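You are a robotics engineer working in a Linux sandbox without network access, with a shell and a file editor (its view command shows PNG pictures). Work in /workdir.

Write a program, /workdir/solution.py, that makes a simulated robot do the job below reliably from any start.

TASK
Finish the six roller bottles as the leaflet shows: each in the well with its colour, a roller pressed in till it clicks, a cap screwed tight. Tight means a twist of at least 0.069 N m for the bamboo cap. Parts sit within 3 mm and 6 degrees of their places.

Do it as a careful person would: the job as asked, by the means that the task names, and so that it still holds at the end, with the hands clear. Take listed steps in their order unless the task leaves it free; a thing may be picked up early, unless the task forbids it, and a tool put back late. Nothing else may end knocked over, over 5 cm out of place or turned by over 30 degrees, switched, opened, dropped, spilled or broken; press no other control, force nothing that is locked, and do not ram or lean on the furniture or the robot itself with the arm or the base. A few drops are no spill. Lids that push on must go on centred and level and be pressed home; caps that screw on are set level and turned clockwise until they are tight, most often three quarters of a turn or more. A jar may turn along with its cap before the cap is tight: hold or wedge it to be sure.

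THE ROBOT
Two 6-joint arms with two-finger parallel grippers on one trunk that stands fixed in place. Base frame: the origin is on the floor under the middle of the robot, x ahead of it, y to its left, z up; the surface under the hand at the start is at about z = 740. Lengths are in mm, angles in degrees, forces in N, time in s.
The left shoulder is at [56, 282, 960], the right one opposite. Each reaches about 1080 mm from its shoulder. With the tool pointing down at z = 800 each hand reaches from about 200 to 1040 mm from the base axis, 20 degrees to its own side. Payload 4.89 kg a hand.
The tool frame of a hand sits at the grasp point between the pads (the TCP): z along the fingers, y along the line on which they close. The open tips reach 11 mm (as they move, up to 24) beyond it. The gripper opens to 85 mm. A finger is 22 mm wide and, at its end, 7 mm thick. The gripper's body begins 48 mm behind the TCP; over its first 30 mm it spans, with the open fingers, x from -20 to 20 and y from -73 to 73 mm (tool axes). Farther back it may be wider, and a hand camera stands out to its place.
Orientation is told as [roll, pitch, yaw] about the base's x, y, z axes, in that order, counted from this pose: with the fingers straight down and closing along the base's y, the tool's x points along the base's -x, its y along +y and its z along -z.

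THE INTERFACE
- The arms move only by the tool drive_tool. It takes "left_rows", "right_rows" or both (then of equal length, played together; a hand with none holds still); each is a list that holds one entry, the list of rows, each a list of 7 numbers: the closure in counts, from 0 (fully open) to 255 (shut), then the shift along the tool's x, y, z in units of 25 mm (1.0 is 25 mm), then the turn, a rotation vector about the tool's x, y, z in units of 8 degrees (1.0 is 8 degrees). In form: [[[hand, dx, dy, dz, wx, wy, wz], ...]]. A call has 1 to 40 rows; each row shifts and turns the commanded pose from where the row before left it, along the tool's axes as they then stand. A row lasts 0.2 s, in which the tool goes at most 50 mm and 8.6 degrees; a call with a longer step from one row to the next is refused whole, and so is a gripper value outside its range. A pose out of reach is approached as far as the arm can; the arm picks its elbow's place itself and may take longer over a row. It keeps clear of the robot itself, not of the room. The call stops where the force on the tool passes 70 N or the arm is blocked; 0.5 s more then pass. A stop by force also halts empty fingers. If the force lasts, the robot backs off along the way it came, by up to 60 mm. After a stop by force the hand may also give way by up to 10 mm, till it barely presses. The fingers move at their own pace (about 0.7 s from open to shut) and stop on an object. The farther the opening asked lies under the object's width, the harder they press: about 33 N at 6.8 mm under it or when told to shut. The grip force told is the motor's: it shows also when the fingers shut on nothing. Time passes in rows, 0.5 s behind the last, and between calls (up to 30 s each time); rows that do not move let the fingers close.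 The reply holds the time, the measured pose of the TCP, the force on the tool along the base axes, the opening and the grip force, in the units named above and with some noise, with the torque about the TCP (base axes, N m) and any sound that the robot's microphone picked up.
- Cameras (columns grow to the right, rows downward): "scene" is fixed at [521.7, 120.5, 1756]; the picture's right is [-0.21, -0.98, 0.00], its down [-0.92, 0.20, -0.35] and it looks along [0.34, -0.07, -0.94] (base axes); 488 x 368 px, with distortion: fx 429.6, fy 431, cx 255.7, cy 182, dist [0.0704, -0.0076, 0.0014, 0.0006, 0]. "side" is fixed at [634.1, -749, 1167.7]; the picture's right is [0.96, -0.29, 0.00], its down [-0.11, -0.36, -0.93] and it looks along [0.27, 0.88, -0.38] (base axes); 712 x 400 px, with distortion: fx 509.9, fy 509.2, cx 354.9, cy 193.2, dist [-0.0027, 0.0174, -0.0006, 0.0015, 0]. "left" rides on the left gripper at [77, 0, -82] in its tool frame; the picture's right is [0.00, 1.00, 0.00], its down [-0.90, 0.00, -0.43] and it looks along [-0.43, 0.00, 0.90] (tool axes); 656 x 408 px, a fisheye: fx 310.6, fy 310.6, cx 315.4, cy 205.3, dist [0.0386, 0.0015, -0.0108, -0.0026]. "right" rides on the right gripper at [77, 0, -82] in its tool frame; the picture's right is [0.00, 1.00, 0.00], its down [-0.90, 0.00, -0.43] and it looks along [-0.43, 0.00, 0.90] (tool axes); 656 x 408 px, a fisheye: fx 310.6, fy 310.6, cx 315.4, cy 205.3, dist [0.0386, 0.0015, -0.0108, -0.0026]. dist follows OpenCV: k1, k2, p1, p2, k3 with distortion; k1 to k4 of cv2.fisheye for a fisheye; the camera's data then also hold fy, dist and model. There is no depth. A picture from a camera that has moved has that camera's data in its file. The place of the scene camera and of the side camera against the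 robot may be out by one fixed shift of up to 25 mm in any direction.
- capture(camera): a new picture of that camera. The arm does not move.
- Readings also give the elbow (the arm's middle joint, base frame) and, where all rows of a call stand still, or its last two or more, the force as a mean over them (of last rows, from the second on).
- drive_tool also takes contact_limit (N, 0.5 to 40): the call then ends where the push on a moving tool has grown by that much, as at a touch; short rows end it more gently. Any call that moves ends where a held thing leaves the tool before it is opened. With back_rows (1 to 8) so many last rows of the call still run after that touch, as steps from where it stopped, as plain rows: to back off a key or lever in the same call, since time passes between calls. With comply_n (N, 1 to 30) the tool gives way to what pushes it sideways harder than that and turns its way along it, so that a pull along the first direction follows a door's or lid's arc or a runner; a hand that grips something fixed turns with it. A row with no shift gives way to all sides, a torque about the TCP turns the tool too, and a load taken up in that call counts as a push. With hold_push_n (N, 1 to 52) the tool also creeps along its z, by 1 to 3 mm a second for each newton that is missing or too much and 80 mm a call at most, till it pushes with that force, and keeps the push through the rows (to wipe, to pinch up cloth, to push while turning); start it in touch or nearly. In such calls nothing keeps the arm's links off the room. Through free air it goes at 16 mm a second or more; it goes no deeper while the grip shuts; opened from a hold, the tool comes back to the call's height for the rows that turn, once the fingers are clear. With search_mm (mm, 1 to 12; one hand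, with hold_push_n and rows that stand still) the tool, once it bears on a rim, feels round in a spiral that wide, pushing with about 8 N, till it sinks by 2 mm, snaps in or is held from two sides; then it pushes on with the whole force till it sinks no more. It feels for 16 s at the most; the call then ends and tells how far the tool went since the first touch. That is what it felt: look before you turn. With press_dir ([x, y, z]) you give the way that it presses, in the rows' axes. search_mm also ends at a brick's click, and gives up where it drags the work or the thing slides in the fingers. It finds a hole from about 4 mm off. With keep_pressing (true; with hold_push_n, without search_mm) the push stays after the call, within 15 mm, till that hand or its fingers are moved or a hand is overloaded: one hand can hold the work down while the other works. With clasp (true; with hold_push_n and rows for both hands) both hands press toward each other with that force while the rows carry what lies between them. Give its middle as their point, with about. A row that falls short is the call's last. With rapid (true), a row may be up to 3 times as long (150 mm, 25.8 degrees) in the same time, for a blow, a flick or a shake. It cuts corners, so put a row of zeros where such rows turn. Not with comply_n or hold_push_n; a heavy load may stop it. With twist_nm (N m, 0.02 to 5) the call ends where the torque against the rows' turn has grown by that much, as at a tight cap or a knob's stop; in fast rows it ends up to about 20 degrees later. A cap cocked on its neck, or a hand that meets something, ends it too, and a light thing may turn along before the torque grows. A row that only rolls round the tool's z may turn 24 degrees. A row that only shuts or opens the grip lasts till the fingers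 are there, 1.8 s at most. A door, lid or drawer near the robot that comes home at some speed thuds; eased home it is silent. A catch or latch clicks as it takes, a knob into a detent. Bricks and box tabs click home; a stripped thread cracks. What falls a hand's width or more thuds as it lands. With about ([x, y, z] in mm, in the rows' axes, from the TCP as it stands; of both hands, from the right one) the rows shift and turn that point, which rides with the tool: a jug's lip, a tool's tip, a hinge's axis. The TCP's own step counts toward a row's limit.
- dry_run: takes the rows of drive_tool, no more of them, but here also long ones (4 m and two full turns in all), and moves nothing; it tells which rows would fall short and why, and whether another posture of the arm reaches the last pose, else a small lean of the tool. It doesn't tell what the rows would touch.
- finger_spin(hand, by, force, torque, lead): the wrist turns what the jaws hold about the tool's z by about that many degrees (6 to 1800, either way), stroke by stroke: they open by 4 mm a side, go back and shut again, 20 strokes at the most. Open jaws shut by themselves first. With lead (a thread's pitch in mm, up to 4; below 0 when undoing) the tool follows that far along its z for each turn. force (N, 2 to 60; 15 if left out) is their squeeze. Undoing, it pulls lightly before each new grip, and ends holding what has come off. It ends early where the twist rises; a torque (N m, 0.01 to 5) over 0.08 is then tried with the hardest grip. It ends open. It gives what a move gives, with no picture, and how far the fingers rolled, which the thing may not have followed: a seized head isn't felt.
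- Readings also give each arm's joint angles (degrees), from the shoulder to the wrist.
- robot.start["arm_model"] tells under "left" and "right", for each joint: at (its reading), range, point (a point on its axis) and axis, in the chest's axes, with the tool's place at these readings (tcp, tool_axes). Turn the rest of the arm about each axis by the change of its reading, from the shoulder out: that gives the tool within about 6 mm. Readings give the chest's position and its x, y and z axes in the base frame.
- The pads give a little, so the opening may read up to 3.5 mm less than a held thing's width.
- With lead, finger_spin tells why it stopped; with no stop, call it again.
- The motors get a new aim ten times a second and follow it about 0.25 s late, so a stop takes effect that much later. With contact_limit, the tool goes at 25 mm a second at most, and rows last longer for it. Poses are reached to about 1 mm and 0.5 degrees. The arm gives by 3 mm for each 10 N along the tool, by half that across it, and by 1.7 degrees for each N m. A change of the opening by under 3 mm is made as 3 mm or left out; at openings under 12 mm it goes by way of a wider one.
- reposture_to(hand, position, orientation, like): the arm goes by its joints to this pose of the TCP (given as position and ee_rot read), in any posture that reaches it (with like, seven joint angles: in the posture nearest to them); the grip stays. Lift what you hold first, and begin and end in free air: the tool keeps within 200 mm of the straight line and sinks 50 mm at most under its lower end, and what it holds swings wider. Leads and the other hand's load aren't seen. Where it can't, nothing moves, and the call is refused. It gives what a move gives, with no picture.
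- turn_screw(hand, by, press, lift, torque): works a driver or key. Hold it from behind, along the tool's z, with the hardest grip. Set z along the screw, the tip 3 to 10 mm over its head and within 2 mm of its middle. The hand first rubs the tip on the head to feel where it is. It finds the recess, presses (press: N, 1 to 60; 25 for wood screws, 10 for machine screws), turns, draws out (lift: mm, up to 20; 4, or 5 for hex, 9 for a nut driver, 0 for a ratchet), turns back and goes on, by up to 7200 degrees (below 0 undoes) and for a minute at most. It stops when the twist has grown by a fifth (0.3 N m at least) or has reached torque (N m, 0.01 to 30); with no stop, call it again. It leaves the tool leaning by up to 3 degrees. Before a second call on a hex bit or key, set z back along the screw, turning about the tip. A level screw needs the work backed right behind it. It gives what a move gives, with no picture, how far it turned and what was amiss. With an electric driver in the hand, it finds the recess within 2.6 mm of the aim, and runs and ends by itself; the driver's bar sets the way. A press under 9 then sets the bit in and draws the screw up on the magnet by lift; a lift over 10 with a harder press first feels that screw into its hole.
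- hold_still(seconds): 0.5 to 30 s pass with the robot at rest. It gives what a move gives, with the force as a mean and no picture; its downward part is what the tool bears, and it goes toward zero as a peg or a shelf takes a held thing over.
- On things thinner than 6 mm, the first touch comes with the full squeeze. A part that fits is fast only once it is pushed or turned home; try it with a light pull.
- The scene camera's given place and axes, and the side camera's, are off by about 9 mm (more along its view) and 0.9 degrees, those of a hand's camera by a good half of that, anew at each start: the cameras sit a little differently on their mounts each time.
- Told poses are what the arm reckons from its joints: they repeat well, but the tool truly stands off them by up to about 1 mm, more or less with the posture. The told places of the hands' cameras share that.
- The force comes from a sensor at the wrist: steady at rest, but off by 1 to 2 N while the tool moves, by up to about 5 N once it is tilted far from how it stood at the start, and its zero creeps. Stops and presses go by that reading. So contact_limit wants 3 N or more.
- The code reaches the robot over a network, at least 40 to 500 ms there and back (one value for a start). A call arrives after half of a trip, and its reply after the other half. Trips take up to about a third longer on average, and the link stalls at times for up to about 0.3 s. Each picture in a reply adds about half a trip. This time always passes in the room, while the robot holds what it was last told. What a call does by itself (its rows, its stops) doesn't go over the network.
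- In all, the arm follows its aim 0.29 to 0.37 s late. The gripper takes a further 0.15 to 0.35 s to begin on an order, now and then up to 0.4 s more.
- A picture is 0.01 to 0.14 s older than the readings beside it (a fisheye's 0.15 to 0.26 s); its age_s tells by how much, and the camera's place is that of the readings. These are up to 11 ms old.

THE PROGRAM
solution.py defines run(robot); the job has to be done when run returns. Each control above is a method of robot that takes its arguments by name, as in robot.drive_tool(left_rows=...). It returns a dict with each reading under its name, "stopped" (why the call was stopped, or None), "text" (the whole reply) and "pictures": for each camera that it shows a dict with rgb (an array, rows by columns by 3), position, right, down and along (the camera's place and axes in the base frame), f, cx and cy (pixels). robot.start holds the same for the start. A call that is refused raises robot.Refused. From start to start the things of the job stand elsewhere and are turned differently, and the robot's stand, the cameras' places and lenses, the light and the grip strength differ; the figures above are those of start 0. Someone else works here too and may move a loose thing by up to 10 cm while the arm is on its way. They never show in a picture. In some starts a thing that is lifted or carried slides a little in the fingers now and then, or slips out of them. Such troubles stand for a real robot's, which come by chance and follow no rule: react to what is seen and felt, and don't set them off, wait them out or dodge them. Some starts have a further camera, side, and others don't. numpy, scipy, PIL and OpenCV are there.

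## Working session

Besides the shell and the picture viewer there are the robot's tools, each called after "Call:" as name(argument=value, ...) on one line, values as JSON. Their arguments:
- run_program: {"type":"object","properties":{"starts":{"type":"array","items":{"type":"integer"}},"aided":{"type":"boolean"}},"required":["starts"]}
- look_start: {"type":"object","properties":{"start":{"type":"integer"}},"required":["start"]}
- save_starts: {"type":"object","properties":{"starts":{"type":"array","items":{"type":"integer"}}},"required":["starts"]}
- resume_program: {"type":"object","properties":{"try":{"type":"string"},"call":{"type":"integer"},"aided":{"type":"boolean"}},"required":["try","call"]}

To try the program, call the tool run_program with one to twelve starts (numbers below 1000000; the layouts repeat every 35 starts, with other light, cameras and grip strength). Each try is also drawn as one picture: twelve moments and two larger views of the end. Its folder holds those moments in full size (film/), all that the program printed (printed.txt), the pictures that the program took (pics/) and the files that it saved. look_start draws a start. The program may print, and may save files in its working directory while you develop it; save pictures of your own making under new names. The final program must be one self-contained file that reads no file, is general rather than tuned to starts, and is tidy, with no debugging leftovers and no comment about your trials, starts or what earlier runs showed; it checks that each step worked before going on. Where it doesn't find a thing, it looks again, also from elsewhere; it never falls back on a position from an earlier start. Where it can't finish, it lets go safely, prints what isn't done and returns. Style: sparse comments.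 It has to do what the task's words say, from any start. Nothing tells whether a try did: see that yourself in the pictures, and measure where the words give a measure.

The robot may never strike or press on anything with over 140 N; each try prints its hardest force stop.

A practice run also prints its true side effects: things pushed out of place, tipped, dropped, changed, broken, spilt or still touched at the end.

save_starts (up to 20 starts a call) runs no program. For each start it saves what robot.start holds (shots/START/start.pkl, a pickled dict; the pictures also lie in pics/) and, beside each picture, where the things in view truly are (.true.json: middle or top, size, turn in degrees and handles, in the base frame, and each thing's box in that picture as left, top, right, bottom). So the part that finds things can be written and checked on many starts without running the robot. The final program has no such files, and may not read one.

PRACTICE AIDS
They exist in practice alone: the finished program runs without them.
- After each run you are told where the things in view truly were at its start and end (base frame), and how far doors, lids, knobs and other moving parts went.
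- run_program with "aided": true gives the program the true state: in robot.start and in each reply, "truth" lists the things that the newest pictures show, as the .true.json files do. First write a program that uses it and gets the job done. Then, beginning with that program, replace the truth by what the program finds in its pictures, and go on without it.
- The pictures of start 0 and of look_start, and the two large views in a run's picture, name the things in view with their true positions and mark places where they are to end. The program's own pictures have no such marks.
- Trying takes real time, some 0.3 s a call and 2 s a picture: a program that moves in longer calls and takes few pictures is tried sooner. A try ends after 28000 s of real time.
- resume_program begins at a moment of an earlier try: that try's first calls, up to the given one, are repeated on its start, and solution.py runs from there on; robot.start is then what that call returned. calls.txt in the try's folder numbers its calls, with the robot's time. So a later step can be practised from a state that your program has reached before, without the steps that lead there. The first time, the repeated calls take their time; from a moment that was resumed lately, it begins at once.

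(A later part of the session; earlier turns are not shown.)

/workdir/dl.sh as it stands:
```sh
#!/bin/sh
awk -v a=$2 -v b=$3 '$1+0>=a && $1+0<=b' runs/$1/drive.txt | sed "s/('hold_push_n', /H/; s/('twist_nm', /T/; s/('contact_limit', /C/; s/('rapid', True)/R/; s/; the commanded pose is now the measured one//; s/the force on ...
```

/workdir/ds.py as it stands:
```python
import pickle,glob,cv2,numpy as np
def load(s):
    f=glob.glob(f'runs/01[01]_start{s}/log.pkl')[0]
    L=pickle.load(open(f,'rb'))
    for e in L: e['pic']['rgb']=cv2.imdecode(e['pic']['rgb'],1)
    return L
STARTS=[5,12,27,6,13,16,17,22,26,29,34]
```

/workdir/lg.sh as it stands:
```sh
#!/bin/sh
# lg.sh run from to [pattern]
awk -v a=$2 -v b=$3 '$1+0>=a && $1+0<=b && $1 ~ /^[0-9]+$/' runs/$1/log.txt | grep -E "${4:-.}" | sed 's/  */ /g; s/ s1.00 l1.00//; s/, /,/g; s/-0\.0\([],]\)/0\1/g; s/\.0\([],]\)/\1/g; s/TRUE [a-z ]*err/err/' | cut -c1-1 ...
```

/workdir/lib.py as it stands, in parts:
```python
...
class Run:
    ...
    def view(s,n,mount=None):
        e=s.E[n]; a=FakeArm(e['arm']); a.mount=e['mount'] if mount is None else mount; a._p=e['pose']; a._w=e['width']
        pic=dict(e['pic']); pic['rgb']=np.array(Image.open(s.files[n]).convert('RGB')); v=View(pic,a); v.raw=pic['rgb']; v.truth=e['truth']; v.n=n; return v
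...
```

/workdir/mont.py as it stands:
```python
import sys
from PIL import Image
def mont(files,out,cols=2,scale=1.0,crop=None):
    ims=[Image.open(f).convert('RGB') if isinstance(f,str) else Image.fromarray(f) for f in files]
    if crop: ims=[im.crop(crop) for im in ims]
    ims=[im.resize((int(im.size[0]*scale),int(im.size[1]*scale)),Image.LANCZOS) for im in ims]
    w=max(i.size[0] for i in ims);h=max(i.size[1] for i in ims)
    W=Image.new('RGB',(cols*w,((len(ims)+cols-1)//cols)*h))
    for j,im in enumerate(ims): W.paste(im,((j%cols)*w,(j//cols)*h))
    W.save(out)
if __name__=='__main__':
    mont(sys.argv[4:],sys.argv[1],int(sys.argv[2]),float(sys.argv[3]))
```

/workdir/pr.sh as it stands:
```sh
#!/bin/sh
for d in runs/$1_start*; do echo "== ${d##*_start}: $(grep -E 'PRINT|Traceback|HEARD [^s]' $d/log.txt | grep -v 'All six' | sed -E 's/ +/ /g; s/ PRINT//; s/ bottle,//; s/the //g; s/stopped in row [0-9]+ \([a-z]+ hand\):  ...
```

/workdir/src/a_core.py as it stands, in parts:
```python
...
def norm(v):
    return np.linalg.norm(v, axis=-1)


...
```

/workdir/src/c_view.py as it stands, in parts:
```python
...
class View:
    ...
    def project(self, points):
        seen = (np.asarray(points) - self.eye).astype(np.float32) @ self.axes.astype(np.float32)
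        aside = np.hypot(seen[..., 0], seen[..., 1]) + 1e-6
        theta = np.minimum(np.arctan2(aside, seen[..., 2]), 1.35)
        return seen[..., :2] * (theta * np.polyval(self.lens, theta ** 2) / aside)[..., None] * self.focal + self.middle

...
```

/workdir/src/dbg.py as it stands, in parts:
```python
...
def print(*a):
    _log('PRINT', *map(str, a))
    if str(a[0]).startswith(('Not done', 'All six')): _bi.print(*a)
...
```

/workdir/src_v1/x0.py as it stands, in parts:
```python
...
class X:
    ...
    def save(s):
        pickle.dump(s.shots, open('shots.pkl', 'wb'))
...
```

Call:
run_program(starts=[51,18,19,20,21,23,24,25,28,30,31,32], aided=true)

```text
start 51: the program ran to its end; ended at 4826 s after 2510 calls; force stops 1, the hardest at 139 N; side effects: roll cap0 on the floor; roll bottle5 broken; picture: runs/020_start51/film.png
truly, at the start (base frame, mm): bottle block middle [748.0, 131.0, 752.0], turned -14.0 degrees; purple roller bottle middle [748.0, 284.0, 780.0], turned -147.0 degrees; blue roller bottle middle [970.0, 313.0, 764.0], turned 40.0 degrees; green roller bottle middle [858.0, 260.0, 772.0], turned -52.0 degrees; yellow roller bottle middle [873.0, 505.0, 780.0], turned 172.0 degrees; orange roller bottle middle [821.0, 555.0, 750.0], turned 0.0 degrees; pink roller bottle middle [920.0, 484.0, 780.0], turned -115.0 degrees; steel roller middle [648.0, -85.0, 747.0], turned 40.0 degrees; bamboo cap middle [841.0, -384.0, 750.0], turned -83.0 degrees; steel roller middle [692.0, -212.0, 755.0], turned 45.0 degrees; bamboo cap middle [1018.0, -119.0, 750.0], turned -162.0 degrees; steel roller middle [697.0, -315.0, 747.0], turned 35.0 degrees; bamboo cap middle [820.0, -53.0, 758.0], turned 94.0 degrees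; steel roller middle [750.0, -118.0, 755.0], turned -78.0 degrees; bamboo cap middle [932.0, 25.0, 750.0], turned 80.0 degrees; steel roller middle [936.0, -264.0, 755.0], turned 39.0 degrees
truly, at the end (base frame, mm): bottle block middle [749.0, 129.0, 752.0], turned -15.0 degrees; purple roller bottle middle [654.0, 161.0, 778.0], turned -133.0 degrees; blue roller bottle middle [693.0, 150.0, 778.0], turned 161.0 degrees; green roller bottle middle [731.0, 140.0, 778.0], turned -93.0 degrees; yellow roller bottle middle [770.0, 130.0, 778.0], turned 154.0 degrees; orange roller bottle middle [809.0, 121.0, 778.0], turned 21.0 degrees; pink roller bottle middle [-7348.0, 16754.0, -59968.0], turned 132.0 degrees; steel roller middle [648.0, -85.0, 747.0], turned 40.0 degrees; bamboo cap middle [-113.0, 335.0, 10.0], turned -40.0 degrees; steel roller middle [654.0, 161.0, 814.0], turned -30.0 degrees; bamboo cap middle [835.0, 116.0, 789.0], turned -126.0 degrees; steel roller middle [731.0, 140.0, 814.0], turned 54.0 degrees; bamboo cap middle [731.0, 140.0, 815.0], turned -72.0 degrees; steel roller middle [693.0, 150.0, 814.0], turned -80.0 degrees; bamboo cap middle [856.0, 108.0, 774.0], turned -98.0 degrees; steel roller middle [563.0, 637.0, 747.0], turned 48.0 degrees
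Not done: yellow bottle, roller; orange bottle, roller; pink bottle, cap

start 18: the program ran to its end; ended at 1571 s after 804 calls; force stops 0; side effects: none; picture: runs/020_start18/film.png
truly, at the start (base frame, mm): bottle block middle [754.0, 52.0, 752.0], turned -80.0 degrees; purple roller bottle middle [823.0, 291.0, 780.0], turned -130.0 degrees; blue roller bottle middle [881.0, 491.0, 750.0], turned -4.0 degrees; green roller bottle middle [796.0, 366.0, 780.0], turned -99.0 degrees; yellow roller bottle middle [810.0, 240.0, 780.0], turned -141.0 degrees; orange roller bottle middle [937.0, 313.0, 780.0], turned -162.0 degrees; pink roller bottle middle [931.0, 180.0, 750.0], turned -1.0 degrees; steel roller middle [655.0, -211.0, 747.0], turned 139.0 degrees; bamboo cap middle [873.0, -141.0, 758.0], turned 152.0 degrees; steel roller middle [644.0, -301.0, 747.0], turned -75.0 degrees; bamboo cap middle [783.0, -322.0, 758.0], turned 165.0 degrees; steel roller middle [740.0, -333.0, 755.0], turned -146.0 degrees; bamboo cap middle [831.0, -52.0, 750.0], turned -76.0 degrees; steel roller middle [864.0, -305.0, 755.0], turned -12.0 degrees; bamboo cap middle [797.0, -260.0, 758.0], turned 178.0 degrees; steel roller middle [955.0, -186.0, 747.0], turned 17.0 degrees
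truly, at the end (base frame, mm): bottle block middle [752.0, 52.0, 752.0], turned -79.0 degrees; purple roller bottle middle [740.0, 151.0, 778.0], turned 170.0 degrees; blue roller bottle middle [748.0, 112.0, 778.0], turned -21.0 degrees; green roller bottle middle [755.0, 73.0, 778.0], turned 156.0 degrees; yellow roller bottle middle [763.0, 34.0, 778.0], turned 112.0 degrees; orange roller bottle middle [770.0, -6.0, 778.0], turned 90.0 degrees; pink roller bottle middle [778.0, -45.0, 778.0], turned 46.0 degrees; steel roller middle [763.0, 34.0, 814.0], turned 39.0 degrees; bamboo cap middle [778.0, -45.0, 815.0], turned -159.0 degrees; steel roller middle [748.0, 112.0, 814.0], turned 87.0 degrees; bamboo cap middle [740.0, 151.0, 815.0], turned 111.0 degrees; steel roller middle [740.0, 151.0, 814.0], turned -115.0 degrees; bamboo cap middle [763.0, 34.0, 815.0], turned 12.0 degrees; steel roller middle [755.0, 73.0, 814.0], turned -169.0 degrees; bamboo cap middle [755.0, 73.0, 815.0], turned -149.0 degrees; steel roller middle [770.0, -6.0, 814.0], turned -161.0 degrees
All six bottles are finished.

start 19: the program ran to its end; ended at 1739 s after 811 calls; force stops 0; side effects: none; picture: runs/020_start19/film.png
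truly, at the start (base frame, mm): bottle block middle [892.0, 160.0, 752.0], turned 133.0 degrees; purple roller bottle middle [926.0, 542.0, 780.0], turned -25.0 degrees; blue roller bottle middle [973.0, 514.0, 780.0], turned 96.0 degrees; green roller bottle middle [978.0, 386.0, 780.0], turned 12.0 degrees; yellow roller bottle middle [863.0, 383.0, 780.0], turned -170.0 degrees; orange roller bottle middle [818.0, 335.0, 780.0], turned 136.0 degrees; pink roller bottle middle [851.0, 558.0, 780.0], turned 34.0 degrees; steel roller middle [717.0, -38.0, 747.0], turned 13.0 degrees; bamboo cap middle [951.0, -226.0, 758.0], turned 13.0 degrees; steel roller middle [721.0, -258.0, 747.0], turned -9.0 degrees; bamboo cap middle [883.0, -298.0, 750.0], turned 84.0 degrees; steel roller middle [682.0, -189.0, 747.0], turned 124.0 degrees; bamboo cap middle [835.0, -226.0, 758.0], turned 68.0 degrees; steel roller middle [932.0, -135.0, 755.0], turned 27.0 degrees; bamboo cap middle [1007.0, -186.0, 755.0], turned 0.0 degrees; steel roller middle [868.0, -90.0, 755.0], turned -89.0 degrees
truly, at the end (base frame, mm): bottle block middle [890.0, 162.0, 752.0], turned 133.0 degrees; purple roller bottle middle [952.0, 83.0, 778.0], turned -92.0 degrees; blue roller bottle middle [925.0, 113.0, 778.0], turned 14.0 degrees; green roller bottle middle [898.0, 142.0, 778.0], turned -47.0 degrees; yellow roller bottle middle [871.0, 172.0, 778.0], turned 106.0 degrees; orange roller bottle middle [844.0, 201.0, 778.0], turned 40.0 degrees; pink roller bottle middle [817.0, 231.0, 778.0], turned -56.0 degrees; steel roller middle [871.0, 172.0, 814.0], turned -127.0 degrees; bamboo cap middle [871.0, 172.0, 815.0], turned 72.0 degrees; steel roller middle [925.0, 113.0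, 814.0], turned -138.0 degrees; bamboo cap middle [898.0, 142.0, 815.0], turned 109.0 degrees; steel roller middle [952.0, 83.0, 814.0], turned 72.0 degrees; bamboo cap middle [952.0, 83.0, 815.0], turned -100.0 degrees; steel roller middle [844.0, 201.0, 814.0], turned 167.0 degrees; bamboo cap middle [844.0, 201.0, 815.0], turned 87.0 degrees; steel roller middle [898.0, 142.0, 814.0], turned 53.0 degrees
All six bottles are finished.

start 20: the program did not end by itself; ended at 94 s after 56 calls; force stops 0; side effects: none; picture: runs/020_start20/film.png
truly, at the start (base frame, mm): bottle block middle [739.0, 104.0, 752.0], turned -160.0 degrees; purple roller bottle middle [799.0, 280.0, 780.0], turned 23.0 degrees; blue roller bottle middle [807.0, 504.0, 780.0], turned 11.0 degrees; green roller bottle middle [805.0, 366.0, 780.0], turned 114.0 degrees; yellow roller bottle middle [750.0, 281.0, 780.0], turned 119.0 degrees; orange roller bottle middle [881.0, 228.0, 750.0], turned 175.0 degrees; pink roller bottle middle [862.0, 481.0, 780.0], turned -44.0 degrees; steel roller middle [677.0, -127.0, 747.0], turned -165.0 degrees; bamboo cap middle [869.0, -109.0, 758.0], turned 166.0 degrees; steel roller middle [639.0, -71.0, 747.0], turned -52.0 degrees; bamboo cap middle [814.0, 4.0, 750.0], turned -86.0 degrees; steel roller middle [658.0, -197.0, 747.0], turned 165.0 degrees; bamboo cap middle [858.0, -203.0, 758.0], turned -142.0 degrees; steel roller middle [866.0, -24.0, 747.0], turned 178.0 degrees; bamboo cap middle [839.0, -280.0, 758.0], turned -3.0 degrees; steel roller middle [941.0, -270.0, 755.0], turned 174.0 degrees
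truly, at the end (base frame, mm): bottle block middle [739.0, 104.0, 752.0], turned -160.0 degrees; purple roller bottle middle [799.0, 280.0, 780.0], turned 23.0 degrees; blue roller bottle middle [807.0, 504.0, 780.0], turned 11.0 degrees; green roller bottle middle [805.0, 366.0, 780.0], turned 114.0 degrees; yellow roller bottle middle [750.0, 281.0, 780.0], turned 119.0 degrees; orange roller bottle middle [881.0, 228.0, 750.0], turned 175.0 degrees; pink roller bottle middle [862.0, 481.0, 780.0], turned -44.0 degrees; steel roller middle [677.0, -127.0, 747.0], turned -165.0 degrees; bamboo cap middle [869.0, -109.0, 758.0], turned 166.0 degrees; steel roller middle [639.0, -71.0, 747.0], turned -52.0 degrees; bamboo cap middle [814.0, 4.0, 750.0], turned -86.0 degrees; steel roller middle [658.0, -197.0, 747.0], turned 165.0 degrees; bamboo cap middle [858.0, -203.0, 758.0], turned -142.0 degrees; steel roller middle [866.0, -24.0, 747.0], turned 178.0 degrees; bamboo cap middle [839.0, -280.0, 758.0], turned -3.0 degrees; steel roller middle [941.0, -270.0, 755.0], turned 174.0 degrees

start 21: the program ran to its end; ended at 1758 s after 746 calls; force stops 0; side effects: none; picture: runs/020_start21/film.png
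truly, at the start (base frame, mm): bottle block middle [783.0, 141.0, 752.0], turned -4.0 degrees; purple roller bottle middle [885.0, 459.0, 780.0], turned -72.0 degrees; blue roller bottle middle [801.0, 404.0, 780.0], turned 161.0 degrees; green roller bottle middle [940.0, 362.0, 780.0], turned 107.0 degrees; yellow roller bottle middle [887.0, 528.0, 780.0], turned 47.0 degrees; orange roller bottle middle [899.0, 397.0, 780.0], turned 83.0 degrees; pink roller bottle middle [934.0, 422.0, 780.0], turned -164.0 degrees; steel roller middle [704.0, 12.0, 747.0], turned -177.0 degrees; bamboo cap middle [952.0, 55.0, 750.0], turned -55.0 degrees; steel roller middle [684.0, -178.0, 747.0], turned 47.0 degrees; bamboo cap middle [1029.0, -58.0, 750.0], turned 45.0 degrees; steel roller middle [686.0, -160.0, 747.0], turned -110.0 degrees; bamboo cap middle [802.0, -125.0, 758.0], turned 2.0 degrees; steel roller middle [883.0, -148.0, 755.0], turned 93.0 degrees; bamboo cap middle [925.0, -161.0, 758.0], turned 133.0 degrees; steel roller middle [885.0, -228.0, 755.0], turned 164.0 degrees
truly, at the end (base frame, mm): bottle block middle [783.0, 141.0, 752.0], turned -4.0 degrees; purple roller bottle middle [684.0, 156.0, 778.0], turned -86.0 degrees; blue roller bottle middle [723.0, 153.0, 778.0], turned 111.0 degrees; green roller bottle middle [764.0, 150.0, 778.0], turned 75.0 degrees; yellow roller bottle middle [803.0, 147.0, 778.0], turned 11.0 degrees; orange roller bottle middle [844.0, 144.0, 778.0], turned 9.0 degrees; pink roller bottle middle [883.0, 140.0, 778.0], turned 156.0 degrees; steel roller middle [844.0, 144.0, 814.0], turned -15.0 degrees; bamboo cap middle [844.0, 144.0, 815.0], turned -113.0 degrees; steel roller middle [684.0, 156.0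, 814.0], turned 4.0 degrees; bamboo cap middle [883.0, 140.0, 815.0], turned 104.0 degrees; steel roller middle [723.0, 153.0, 814.0], turned -94.0 degrees; bamboo cap middle [723.0, 153.0, 815.0], turned -36.0 degrees; steel roller middle [764.0, 150.0, 814.0], turned 23.0 degrees; bamboo cap middle [803.0, 147.0, 815.0], turned 80.0 degrees; steel roller middle [803.0, 147.0, 814.0], turned 32.0 degrees
All six bottles are finished.

start 23: the program ran to its end; ended at 1635 s after 775 calls; force stops 0; side effects: none; picture: runs/020_start23/film.png
truly, at the start (base frame, mm): bottle block middle [832.0, -94.0, 752.0], turned 157.0 degrees; purple roller bottle middle [882.0, 156.0, 780.0], turned -124.0 degrees; blue roller bottle middle [975.0, 375.0, 772.0], turned -115.0 degrees; green roller bottle middle [876.0, 280.0, 780.0], turned -68.0 degrees; yellow roller bottle middle [907.0, 337.0, 780.0], turned -54.0 degrees; orange roller bottle middle [986.0, 260.0, 780.0], turned -1.0 degrees; pink roller bottle middle [982.0, 195.0, 780.0], turned -100.0 degrees; steel roller middle [702.0, -286.0, 747.0], turned 171.0 degrees; bamboo cap middle [794.0, -252.0, 758.0], turned -172.0 degrees; steel roller middle [729.0, -438.0, 750.0], turned 57.0 degrees; bamboo cap middle [946.0, -302.0, 758.0], turned 115.0 degrees; steel roller middle [769.0, -414.0, 755.0], turned 77.0 degrees; bamboo cap middle [874.0, -237.0, 758.0], turned 142.0 degrees; steel roller middle [836.0, -500.0, 747.0], turned 122.0 degrees; bamboo cap middle [862.0, -292.0, 758.0], turned 137.0 degrees; steel roller middle [926.0, -475.0, 747.0], turned 11.0 degrees
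truly, at the end (base frame, mm): bottle block middle [830.0, -91.0, 752.0], turned 158.0 degrees; purple roller bottle middle [919.0, -136.0, 778.0], turned -137.0 degrees; blue roller bottle middle [882.0, -121.0, 778.0], turned -153.0 degrees; green roller bottle middle [845.0, -105.0, 778.0], turned -128.0 degrees; yellow roller bottle middle [808.0, -90.0, 778.0], turned -129.0 degrees; orange roller bottle middle [771.0, -75.0, 778.0], turned -42.0 degrees; pink roller bottle middle [735.0, -59.0, 778.0], turned -148.0 degrees; steel roller middle [882.0, -121.0, 814.0], turned -136.0 degrees; bamboo cap middle [919.0, -136.0, 815.0], turned -67.0 degrees; steel roller middle [771.0, -75.0, 814.0], turned 150.0 degrees; bamboo cap middle [771.0, -75.0, 815.0], turned -65.0 degrees; steel roller middle [919.0, -136.0, 814.0], turned -52.0 degrees; bamboo cap middle [845.0, -105.0, 815.0], turned 101.0 degrees; steel roller middle [735.0, -59.0, 814.0], turned 174.0 degrees; bamboo cap middle [882.0, -121.0, 815.0], turned 101.0 degrees; steel roller middle [845.0, -105.0, 814.0], turned -176.0 degrees
All six bottles are finished.

start 24: the program ran to its end; ended at 1626 s after 775 calls; force stops 0; side effects: none; picture: runs/020_start24/film.png
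truly, at the start (base frame, mm): bottle block middle [883.0, 69.0, 752.0], turned -47.0 degrees; purple roller bottle middle [1005.0, 208.0, 772.0], turned -20.0 degrees; blue roller bottle middle [953.0, 343.0, 780.0], turned 23.0 degrees; green roller bottle middle [926.0, 464.0, 780.0], turned 147.0 degrees; yellow roller bottle middle [834.0, 235.0, 780.0], turned -87.0 degrees; orange roller bottle middle [814.0, 471.0, 780.0], turned -121.0 degrees; pink roller bottle middle [985.0, 386.0, 780.0], turned -123.0 degrees; steel roller middle [705.0, -300.0, 747.0], turned 54.0 degrees; bamboo cap middle [938.0, -341.0, 758.0], turned 147.0 degrees; steel roller middle [677.0, -147.0, 747.0], turned 18.0 degrees; bamboo cap middle [824.0, -319.0, 758.0], turned 116.0 degrees; steel roller middle [785.0, -113.0, 755.0], turned 77.0 degrees; bamboo cap middle [880.0, -175.0, 758.0], turned 35.0 degrees; steel roller middle [980.0, -351.0, 755.0], turned -89.0 degrees; bamboo cap middle [1039.0, -375.0, 750.0], turned -65.0 degrees; steel roller middle [961.0, -279.0, 755.0], turned 89.0 degrees
truly, at the end (base frame, mm): bottle block middle [882.0, 68.0, 752.0], turned -48.0 degrees; purple roller bottle middle [820.0, 147.0, 778.0], turned -47.0 degrees; blue roller bottle middle [846.0, 117.0, 778.0], turned -45.0 degrees; green roller bottle middle [873.0, 87.0, 778.0], turned 87.0 degrees; yellow roller bottle middle [900.0, 57.0, 778.0], turned -160.0 degrees; orange roller bottle middle [927.0, 28.0, 778.0], turned 171.0 degrees; pink roller bottle middle [954.0, -2.0, 778.0], turned 131.0 degrees; steel roller middle [820.0, 147.0, 814.0], turned 30.0 degrees; bamboo cap middle [927.0, 28.0, 815.0], turned -83.0 degrees; steel roller middle [873.0,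 87.0, 814.0], turned 113.0 degrees; bamboo cap middle [820.0, 147.0, 815.0], turned -93.0 degrees; steel roller middle [846.0, 117.0, 814.0], turned -165.0 degrees; bamboo cap middle [873.0, 87.0, 815.0], turned -100.0 degrees; steel roller middle [954.0, -2.0, 814.0], turned -123.0 degrees; bamboo cap middle [954.0, -2.0, 815.0], turned 99.0 degrees; steel roller middle [900.0, 57.0, 814.0], turned -157.0 degrees
All six bottles are finished.

start 25: the program ran to its end; ended at 1708 s after 785 calls; force stops 0; side effects: none; picture: runs/020_start25/film.png
truly, at the start (base frame, mm): bottle block middle [751.0, 25.0, 752.0], turned -16.0 degrees; purple roller bottle middle [773.0, 404.0, 780.0], turned -144.0 degrees; blue roller bottle middle [843.0, 180.0, 780.0], turned 34.0 degrees; green roller bottle middle [826.0, 287.0, 780.0], turned -154.0 degrees; yellow roller bottle middle [869.0, 449.0, 750.0], turned 1.0 degrees; orange roller bottle middle [914.0, 207.0, 780.0], turned -92.0 degrees; pink roller bottle middle [934.0, 159.0, 772.0], turned -70.0 degrees; steel roller middle [658.0, -219.0, 747.0], turned -63.0 degrees; bamboo cap middle [801.0, -185.0, 758.0], turned -103.0 degrees; steel roller middle [658.0, -359.0, 747.0], turned 1.0 degrees; bamboo cap middle [968.0, -199.0, 750.0], turned 23.0 degrees; steel roller middle [659.0, -392.0, 747.0], turned 20.0 degrees; bamboo cap middle [838.0, -416.0, 750.0], turned 176.0 degrees; steel roller middle [899.0, -157.0, 755.0], turned -125.0 degrees; bamboo cap middle [828.0, -323.0, 758.0], turned -32.0 degrees; steel roller middle [787.0, -365.0, 755.0], turned -134.0 degrees
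truly, at the end (base frame, mm): bottle block middle [749.0, 24.0, 752.0], turned -17.0 degrees; purple roller bottle middle [655.0, 61.0, 778.0], turned -150.0 degrees; blue roller bottle middle [693.0, 49.0, 778.0], turned -15.0 degrees; green roller bottle middle [731.0, 36.0, 778.0], turned -81.0 degrees; yellow roller bottle middle [769.0, 24.0, 778.0], turned -28.0 degrees; orange roller bottle middle [808.0, 12.0, 778.0], turned -148.0 degrees; pink roller bottle middle [846.0, 1.0, 778.0], turned 15.0 degrees; steel roller middle [769.0, 24.0, 814.0], turned 46.0 degrees; bamboo cap middle [693.0, 49.0, 815.0], turned -86.0 degrees; steel roller middle [655.0, 61.0, 814.0], turned 27.0 degrees; bamboo cap middle [846.0, 1.0, 815.0], turned -16.0 degrees; steel roller middle [693.0, 49.0, 814.0], turned 58.0 degrees; bamboo cap middle [769.0, 24.0, 815.0], turned -85.0 degrees; steel roller middle [846.0, 1.0, 814.0], turned -91.0 degrees; bamboo cap middle [731.0, 36.0, 815.0], turned -63.0 degrees; steel roller middle [731.0, 36.0, 814.0], turned -111.0 degrees
All six bottles are finished.

start 28: the program ran to its end; ended at 1699 s after 795 calls; force stops 0; side effects: none; picture: runs/020_start28/film.png
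truly, at the start (base frame, mm): bottle block middle [827.0, 115.0, 752.0], turned -162.0 degrees; purple roller bottle middle [869.0, 508.0, 780.0], turned 90.0 degrees; blue roller bottle middle [751.0, 328.0, 780.0], turned -27.0 degrees; green roller bottle middle [861.0, 329.0, 780.0], turned -111.0 degrees; yellow roller bottle middle [915.0, 258.0, 772.0], turned -51.0 degrees; orange roller bottle middle [873.0, 260.0, 772.0], turned -64.0 degrees; pink roller bottle middle [878.0, 393.0, 780.0], turned 174.0 degrees; steel roller middle [696.0, -30.0, 747.0], turned 88.0 degrees; bamboo cap middle [751.0, -124.0, 758.0], turned -6.0 degrees; steel roller middle [649.0, -183.0, 747.0], turned -23.0 degrees; bamboo cap middle [864.0, -206.0, 758.0], turned 151.0 degrees; steel roller middle [753.0, -309.0, 747.0], turned -165.0 degrees; bamboo cap middle [944.0, -118.0, 758.0], turned -80.0 degrees; steel roller middle [826.0, -19.0, 747.0], turned 61.0 degrees; bamboo cap middle [970.0, -332.0, 750.0], turned 104.0 degrees; steel roller middle [804.0, -193.0, 755.0], turned 152.0 degrees
truly, at the end (base frame, mm): bottle block middle [824.0, 117.0, 752.0], turned -161.0 degrees; purple roller bottle middle [921.0, 143.0, 778.0], turned -58.0 degrees; blue roller bottle middle [883.0, 130.0, 778.0], turned 104.0 degrees; green roller bottle middle [845.0, 117.0, 778.0], turned 57.0 degrees; yellow roller bottle middle [807.0, 104.0, 778.0], turned 102.0 degrees; orange roller bottle middle [769.0, 91.0, 778.0], turned 93.0 degrees; pink roller bottle middle [732.0, 77.0, 778.0], turned 108.0 degrees; steel roller middle [921.0, 143.0, 814.0], turned 57.0 degrees; bamboo cap middle [921.0, 143.0, 815.0], turned -27.0 degrees; steel roller middle [883.0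, 130.0, 814.0], turned -19.0 degrees; bamboo cap middle [883.0, 130.0, 815.0], turned 162.0 degrees; steel roller middle [845.0, 117.0, 814.0], turned -53.0 degrees; bamboo cap middle [845.0, 117.0, 815.0], turned 139.0 degrees; steel roller middle [732.0, 77.0, 814.0], turned 75.0 degrees; bamboo cap middle [732.0, 77.0, 815.0], turned -87.0 degrees; steel roller middle [769.0, 91.0, 814.0], turned 171.0 degrees
All six bottles are finished.

start 30: the program ran to its end; ended at 1516 s after 806 calls; force stops 1, the hardest at 70 N; side effects: none; picture: runs/020_start30/film.png
truly, at the start (base frame, mm): bottle block middle [837.0, 13.0, 752.0], turned 134.0 degrees; purple roller bottle middle [902.0, 211.0, 780.0], turned 89.0 degrees; blue roller bottle middle [791.0, 406.0, 780.0], turned 102.0 degrees; green roller bottle middle [816.0, 259.0, 780.0], turned 38.0 degrees; yellow roller bottle middle [896.0, 424.0, 772.0], turned -143.0 degrees; orange roller bottle middle [819.0, 212.0, 780.0], turned -123.0 degrees; pink roller bottle middle [925.0, 372.0, 780.0], turned 48.0 degrees; steel roller middle [607.0, -253.0, 747.0], turned -98.0 degrees; bamboo cap middle [807.0, -217.0, 758.0], turned -103.0 degrees; steel roller middle [642.0, -399.0, 747.0], turned 9.0 degrees; bamboo cap middle [806.0, -257.0, 758.0], turned -167.0 degrees; steel roller middle [662.0, -208.0, 747.0], turned -26.0 degrees; bamboo cap middle [883.0, -312.0, 758.0], turned -143.0 degrees; steel roller middle [851.0, -190.0, 755.0], turned -167.0 degrees; bamboo cap middle [820.0, -139.0, 755.0], turned 99.0 degrees; steel roller middle [958.0, -191.0, 747.0], turned 39.0 degrees
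truly, at the end (base frame, mm): bottle block middle [836.0, 14.0, 752.0], turned 133.0 degrees; purple roller bottle middle [899.0, -64.0, 778.0], turned 49.0 degrees; blue roller bottle middle [872.0, -35.0, 778.0], turned -4.0 degrees; green roller bottle middle [845.0, -6.0, 778.0], turned -85.0 degrees; yellow roller bottle middle [647.0, 187.0, 750.0], turned -128.0 degrees; orange roller bottle middle [791.0, 53.0, 778.0], turned 166.0 degrees; pink roller bottle middle [763.0, 82.0, 778.0], turned -61.0 degrees; steel roller middle [899.0, -64.0, 814.0], turned -10.0 degrees; bamboo cap middle [680.0, 161.0, 750.0], turned -128.0 degrees; steel roller middle [872.0, -35.0, 814.0], turned 164.0 degrees; bamboo cap middle [845.0, -6.0, 815.0], turned 84.0 degrees; steel roller middle [845.0, -6.0, 814.0], turned -66.0 degrees; bamboo cap middle [763.0, 82.0, 815.0], turned 145.0 degrees; steel roller middle [675.0, 165.0, 750.0], turned -128.0 degrees; bamboo cap middle [791.0, 53.0, 815.0], turned 88.0 degrees; steel roller middle [763.0, 82.0, 814.0], turned 52.0 degrees
Not done: yellow bottle, cap

start 31: the program ran to its end; ended at 1787 s after 878 calls; force stops 0; side effects: none; picture: runs/020_start31/film.png
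truly, at the start (base frame, mm): bottle block middle [884.0, 64.0, 752.0], turned -143.0 degrees; purple roller bottle middle [925.0, 277.0, 780.0], turned -152.0 degrees; blue roller bottle middle [1007.0, 306.0, 772.0], turned 176.0 degrees; green roller bottle middle [969.0, 378.0, 780.0], turned 164.0 degrees; yellow roller bottle middle [823.0, 442.0, 780.0], turned 79.0 degrees; orange roller bottle middle [895.0, 225.0, 780.0], turned -24.0 degrees; pink roller bottle middle [863.0, 386.0, 780.0], turned 98.0 degrees; steel roller middle [743.0, -239.0, 755.0], turned -150.0 degrees; bamboo cap middle [918.0, -287.0, 758.0], turned -158.0 degrees; steel roller middle [703.0, -194.0, 747.0], turned -87.0 degrees; bamboo cap middle [785.0, -413.0, 750.0], turned -94.0 degrees; steel roller middle [648.0, -180.0, 747.0], turned -162.0 degrees; bamboo cap middle [874.0, -397.0, 750.0], turned 128.0 degrees; steel roller middle [882.0, -174.0, 755.0], turned -37.0 degrees; bamboo cap middle [985.0, -220.0, 758.0], turned -104.0 degrees; steel roller middle [968.0, -374.0, 747.0], turned -10.0 degrees
truly, at the end (base frame, mm): bottle block middle [880.0, 65.0, 752.0], turned -142.0 degrees; purple roller bottle middle [963.0, 121.0, 778.0], turned 77.0 degrees; blue roller bottle middle [932.0, 97.0, 778.0], turned -22.0 degrees; green roller bottle middle [900.0, 72.0, 778.0], turned 160.0 degrees; yellow roller bottle middle [868.0, 48.0, 778.0], turned -160.0 degrees; orange roller bottle middle [837.0, 23.0, 778.0], turned 163.0 degrees; pink roller bottle middle [805.0, -2.0, 778.0], turned -85.0 degrees; steel roller middle [963.0, 121.0, 814.0], turned -158.0 degrees; bamboo cap middle [868.0, 48.0, 815.0], turned 118.0 degrees; steel roller middle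 [868.0, 48.0, 814.0], turned 167.0 degrees; bamboo cap middle [963.0, 121.0, 815.0], turned 75.0 degrees; steel roller middle [837.0, 23.0, 814.0], turned 23.0 degrees; bamboo cap middle [900.0, 72.0, 815.0], turned 59.0 degrees; steel roller middle [900.0, 72.0, 814.0], turned 120.0 degrees; bamboo cap middle [837.0, 23.0, 815.0], turned 166.0 degrees; steel roller middle [805.0, -2.0, 814.0], turned -85.0 degrees
All six bottles are finished.

start 32: the program did not end by itself; ended at 932 s after 519 calls; force stops 0; side effects: none; picture: runs/020_start32/film.png
truly, at the start (base frame, mm): bottle block middle [842.0, 33.0, 752.0], turned -55.0 degrees; purple roller bottle middle [894.0, 460.0, 750.0], turned 178.0 degrees; blue roller bottle middle [840.0, 371.0, 780.0], turned -82.0 degrees; green roller bottle middle [784.0, 189.0, 780.0], turned 1.0 degrees; yellow roller bottle middle [905.0, 187.0, 780.0], turned 22.0 degrees; orange roller bottle middle [948.0, 393.0, 780.0], turned 116.0 degrees; pink roller bottle middle [768.0, 413.0, 780.0], turned -24.0 degrees; steel roller middle [668.0, -254.0, 747.0], turned -53.0 degrees; bamboo cap middle [813.0, -389.0, 758.0], turned -145.0 degrees; steel roller middle [692.0, -326.0, 755.0], turned 56.0 degrees; bamboo cap middle [824.0, -99.0, 750.0], turned -79.0 degrees; steel roller middle [672.0, -178.0, 747.0], turned -6.0 degrees; bamboo cap middle [747.0, -185.0, 758.0], turned 157.0 degrees; steel roller middle [801.0, -303.0, 755.0], turned 103.0 degrees; bamboo cap middle [805.0, -238.0, 758.0], turned 129.0 degrees; steel roller middle [917.0, -403.0, 747.0], turned -67.0 degrees
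truly, at the end (base frame, mm): bottle block middle [591.0, 59.0, 752.0], turned -90.0 degrees; purple roller bottle middle [598.0, 159.0, 778.0], turned 109.0 degrees; blue roller bottle middle [598.0, 119.0, 778.0], turned -151.0 degrees; green roller bottle middle [598.0, 79.0, 778.0], turned -53.0 degrees; yellow roller bottle middle [598.0, 39.0, 778.0], turned -30.0 degrees; orange roller bottle middle [598.0, 0.0, 778.0], turned 69.0 degrees; pink roller bottle middle [598.0, -41.0, 778.0], turned -96.0 degrees; steel roller middle [598.0, 39.0, 814.0], turned 42.0 degrees; bamboo cap middle [813.0, -389.0, 758.0], turned -144.0 degrees; steel roller middle [598.0, 119.0, 814.0], turned -139.0 degrees; bamboo cap middle [824.0, -99.0, 750.0], turned -79.0 degrees; steel roller middle [598.0, 159.0, 814.0], turned -177.0 degrees; bamboo cap middle [580.0, -271.0, 750.0], turned 89.0 degrees; steel roller middle [598.0, 79.0, 814.0], turned -102.0 degrees; bamboo cap middle [805.0, -238.0, 758.0], turned 129.0 degrees; steel roller middle [598.0, -41.0, 814.0], turned 7.0 degrees
```

```bash
cd /workdir; ./pr.sh 020 16; for s in 20 32; do echo; ls runs/020_start$s; tail -4 runs/020_start$s/log.txt | cut -c1-200; tail -3 runs/020_start$s/calls.txt | cut -c1-200; cat runs/020_start$s/printed.txt | tail; done; free -m; cat /sys/fs/cgroup/memory.max /sys/fs/cgroup/memory.events /sys/fs/cgroup/memory.peak 2>/dev/null
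```

```text
== 18: 
== 19: 
== 20: 
== 21: 
== 23: 
== 24: 
== 25:  60 getting ready: right arm was stopped: held thing left tool; 697 pink cap: there is no free way;
== 28:  344 pink roller: roller is not in fingers;
== 30:  585 yellow cap: fingers met cap; 592 yellow cap: fingers met cap; 599 yellow cap: fingers met cap; 606 yellow cap: fingers met cap; 613 yellow cap: fingers met cap; 620 yellow cap: fingers met cap; 627 yellow cap: fingers met cap; 634 yellow cap: fingers met cap; 792 putting block back: fingers missed block; 806 Not done: yellow cap;
== 31:  348 pink roller: roller is not in fingers; 370 pink roller: roller is not in fingers; 677 yellow cap: cap is not tight yet;
== 32:  368 orange roller: roller is not in fingers; 513 purple cap: cap could not be taken right way round;
== 51:  179 orange seating: orange bottle is not in fingers; 419 yellow roller: roller could not be taken right way round; 482 yellow roller: roller is not in fingers; 562 yellow roller: roller could not be taken right way round; 634 yellow roller: roller could not be taken right way round; 706 yellow roller: roller could not be taken right way round; 778 yellow roller: roller could not be taken right way round; 852 yellow roller: roller could not be taken right way round; 926 yellow roller: roller could not be taken right way round; 998 orange roller: roller could not be taken right way round;1069 orange roller: roller could not be taken right way round;1141 orange roller: roller could not be taken right way round;1214 orange roller: roller could not be taken right way round;1286 orange roller: roller could not be taken right way round;1358 orange roller: roller could not be taken right way round;1431 orange roller: roller could not be taken right way round;

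calls.txt
drive.txt
film
film.png
log.txt
pics
printed.txt
solution.py
views.pkl
          <roller [940.5,-269.7,755.0] ax[-0.41, -0.91, -0.07] s0.44 l0.09>
  52 bring_block
  54    =track_block v25 F(739.8,104.8,200.2) err[0.8,0.8]
  54   =locate_block F(739.8,104.8,200.2)
54 89.8 s capture
55 92.9 s drive_tool
56 94.0 s drive_tool

calls.txt
drive.txt
film
film.png
log.txt
pics
printed.txt
solution.py
views.pkl
 515  mount 0 cap
 515   fetch cap
 515    inspect <cap [579.8,-270.3,750.5] ax[-1.0, 0.01, -0.0] s0.50 l0.14>
 519     =inspect <cap [579.9,-270.3,750.5] ax[-1.0, 0.01, -0.0] s0.50 l0.14> v101 TRUE bamboo cap err[-0.1,0.7,0.5] tilt90
517 928.8 s capture
518 931.3 s drive_tool
519 931.4 s capture
               total        used        free      shared  buff/cache   available
Mem:            3984         373        3561          13         278        3610
Swap:              0           0           0
```

```bash
cd /workdir; ./lg.sh 020_start51 335 425 '=inspect|pick|set_down|PRINT|SLIP' | head -24; grep -E "PRINT|STOP|HEARD [^s]" runs/020_start51/log.txt | sed -n '17,60p' | sed -E 's/ +/ /g' | cut -c1-150
```

```text
 337 SLIP [0.5,-0.7,1.6] tilt-0 down [-0.7,0,0.7]
 353 =inspect <roller [925.3,-232,755] ax[-0.7,0.71,-0.07] s0.50 l0.18> v78 
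 353 pick <roller [925.3,-232,755] ax[-0.7,0.71,-0.07] s0.50 l0.18> G(m6.5 right [924.3,-230.9,776.1] R[0,-22,-46] o26 b4.3 d0)
 358 =pick <roller [6.9,0,20.5] ax[0.95,0,-0.31]> 13.70
 362 =set_down <roller [579.1,-270.4,745.8] ax[-1,0,0] s0.20 l1.00>
 366 =inspect <roller [578.2,-269.5,747] ax[-1,0.01,-0.07] s0.30 l0.11> v80 
 366 pick <roller [578.2,-269.5,747] ax[-1,0.01,-0.07] s0.30 l0.11> G(m7.1 right [578.8,-269.5,765.8] R[0,0,0] o27 b5.9 d0)
 371 =pick <roller [0.8,0,19.3] ax[1,0,0.07]> 13.70
 375 =set_down <roller [580.6,-270.5,747.2] ax[-1,0,0] s0.20 l1.00>
 379 =inspect <roller [579.5,-270.5,747] ax[-1,-0.01,-0.07] s0.29 l0.09> v82 
 379 pick <roller [579.5,-270.5,747] ax[-1,-0.01,-0.07] s0.29 l0.09> G(m7.1 right [580.8,-270.5,765.8] R[0,0,1] o27 b5.9 d0)
 384 =pick <roller [1.4,0,19] ax[1,0,0.07]> 13.70
 388 =set_down <roller [580.5,-270.3,746.9] ax[-1,0,0] s0.20 l1.00>
 392 =inspect <roller [579.8,-269.6,747] ax[-1,-0.01,-0.07] s0.28 l0.09> v84 
 392 pick <roller [579.8,-269.6,747] ax[-1,-0.01,-0.07] s0.28 l0.09> G(m7.1 right [580.2,-269.6,765.8] R[0,0,0] o27 b5.9 d0)
 397 =pick <roller [0.5,0,18.4] ax[1,0,0.07]> 13.70
 401 =set_down <roller [580.4,-270.2,747] ax[-1,0,-0.01] s0.20 l1.00>
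 405 =inspect <roller [580.1,-270.1,747] ax[-1,-0.03,-0.07] s0.31 l0.11> v86 
 405 pick <roller [580.1,-270.1,747] ax[-1,-0.03,-0.07] s0.31 l0.11> G(m7.1 right [580,-270.1,765.8] R[0,0,2] o27 b5.9 d0)
 410 =pick <roller [-0.1,0,18.6] ax[1,0,0.08]> 13.70
 415 =set_down <roller [580.4,-270,747.1] ax[-1,0,0] s0.20 l1.00>
 419 =inspect <roller [579.8,-269.3,747] ax[-1,-0.02,-0.07] s0.28 l0.09> v88 
 419 PRINT yellow bottle,roller: the roller could not be taken the right way round
 425 =inspect <roller [579.7,-269.6,747] ax[-1,0.01,-0.07] s0.30 l0.12> v90 
1286 PRINT orange bottle, roller: the roller could not be taken the right way round
1358 PRINT orange bottle, roller: the roller could not be taken the right way round
1431 PRINT orange bottle, roller: the roller could not be taken the right way round
1505 PRINT orange bottle, roller: the roller could not be taken the right way round
1577 PRINT pink bottle, roller: the roller could not be taken the right way round
1651 PRINT pink bottle, roller: the roller could not be taken the right way round
1722 PRINT pink bottle, roller: the roller could not be taken the right way round
1795 PRINT pink bottle, roller: the roller could not be taken the right way round
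1868 PRINT pink bottle, roller: the roller could not be taken the right way round
1941 PRINT pink bottle, roller: the roller could not be taken the right way round
1979 STOP stopped in row 3 (right hand): the held thing left the tool; the commanded pose is now the measured one
1979 PRINT pink bottle, roller: the roller is not in the fingers
2213 HEARD crash, thud, thud, thud, thud
2213 STOP stopped in row 11 (right hand): the force on the tool passed its limit at 139 N (the readings are from after t
2214 HEARD thud, thud, thud, thud
2214 PRINT pink bottle, cap: the cap is not in the fingers
2215 HEARD thud, thud
2263 PRINT pink bottle, cap: the cap is not in its place
2305 PRINT pink bottle, cap: the cap is not in its place
2340 PRINT pink bottle, cap: the cap is not in its place
2389 PRINT pink bottle, cap: the cap is not in its place
2428 PRINT pink bottle, cap: no cap was found
2464 PRINT pink bottle, cap: no cap was found
2496 PRINT pink bottle, cap: no cap was found
2510 PRINT Not done: yellow bottle, roller; orange bottle, roller; pink bottle, cap
```

```bash
cd /workdir; ./lg.sh 020_start51 2190 2216 ; ./dl.sh 020_start51 2208 2214
cat > t49.py <<'EOF'
from lib import *
r=Run('020_start30'); ims=[]
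for n in (95,96,97):
    v=r.view(n); c=v.project(np.array([580,80,800.])); ims.append(cv2.resize(cv2.getRectSubPix(v.raw,(220,200),tuple(map(float,c))),None,fx=1.6,fy=1.6))
    print(n,[(t['name'],t['centre'],t['tilt']) for t in r.E[n]['truth'] if norm(np.array(t['centre'][:2])-[580,80])<30])
Image.fromarray(np.hstack(ims)).save('v/a.png')
r=Run('020_start51'); print([(p[0],np.round(p[1])) for p in r.E[84]['parts'] if p[1][0]<720])
EOF
python t49.py
```

```text
2196 =lower [590.3,133.4,848.7] 5.66
2196 =feel -0.34
2197 screw_cap 5
2197 mount 5 cap
2197 fetch cap
2197 inspect <cap [841.2,-384.3,750.5] ax[-0.99,-0.11,0] s0.38 l0.03>
2201 =inspect <cap [841.1,-385.7,750.5] ax[-0.99,-0.12,0] s0.50 l0.15> v372 err[0.1,-1.7,0.5] tilt90
2201 pick <cap [841.1,-385.7,750.5] ax[-0.99,-0.12,0] s0.50 l0.15> G(m8.6 right [826.4,-387.4,766.2] R[0,-45,7] o33 b6.5 d1)
2204 =lower [826.4,-387.4,766.2] 0.55
2206 INHAND [0.2,0.7,0.2] tilt-0 down [0.7,0,0.7]
2206 =pick <cap [1.1,0,21.9] ax[0.71,0,-0.71]> 20.00
2207 SLIP [-2.9,0.4,0.6] tilt1 down [-0.7,0,0.7]
2208 =track_block v373 None 
2210 =track_block v374 F(581.3,112.9,-91.1) err[-0.7,-1.1]
2210 =locate_block F(581.3,112.9,-91.1)
2213 HEARD crash,thud,thud,thud,thud
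2213 STOP stopped in row 11 (right hand): the force on the tool passed its limit at 139 N (the readings are from after t
2214 HEARD thud,thud,thud,thud
2214 =lower [587.3,29.1,831.7] -0.10
2214 !! mount the cap is not in the fingers
2214 PRINT pink bottle,cap: the cap is not in the fingers
2214 recover
2215 HEARD thud,thud
2209 r n6 [R] [524.7,162.5,888.9] [-13.3,7.2,58.6] [-0.8,-0.9,0.7] [0.04,-0.12,0.08] 20.0  
2211 r n6 [R] [587.6,29.1,878.8] [-0.3,45.1,89.8] [-3.4,-0.2,-1.1] [-0.18,-0.36,0.36] 20.0  
2212 r n3 [] [587.4,28.9,859.3] [-0.3,45.0,89.8] [-3.5,-0.4,0.2] [-0.04,-0.38,0.38] 20.0  
2213 r n12 [C4)] [587.7,27.9,842.9] [-0.3,45.5,89.8] [-3.5,-0.3,-0.3] [-0.12,-0.39,0.38] 0.0 stopped in row 11: the force on the tool passed its limit at 139 N (the readings are from after the stop) crash, thud, thud, thud, thud
2214 r n5 [C4)] [587.3,29.2,831.6] [-0.4,45.1,89.8] [-3.9,-0.3,-0.8] [-0.16,-0.43,0.43] 0.0  thud, thud, thud, thud
95 [('bottle block', [583.0, 60.0, 752.0], 0), ('yellow roller bottle', [576.0, 80.0, 778.0], 0), ('bamboo cap', [576.0, 79.0, 866.0], 1), ('steel roller', [576.0, 80.0, 814.0], 0)]
96 [('bottle block', [587.0, 61.0, 752.0], 0), ('yellow roller bottle', [578.0, 72.0, 796.0], 0), ('bamboo cap', [578.0, 72.0, 838.0], 0), ('steel roller', [578.0, 72.0, 832.0], 0)]
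97 [('bottle block', [587.0, 61.0, 752.0], 0), ('yellow roller bottle', [578.0, 72.0, 796.0], 0), ('bamboo cap', [578.0, 72.0, 838.0], 0), ('steel roller', [578.0, 72.0, 832.0], 0)]
[('roller', array([648., -85., 747.])), ('roller', array([ 581., -270.,  747.]))]
```

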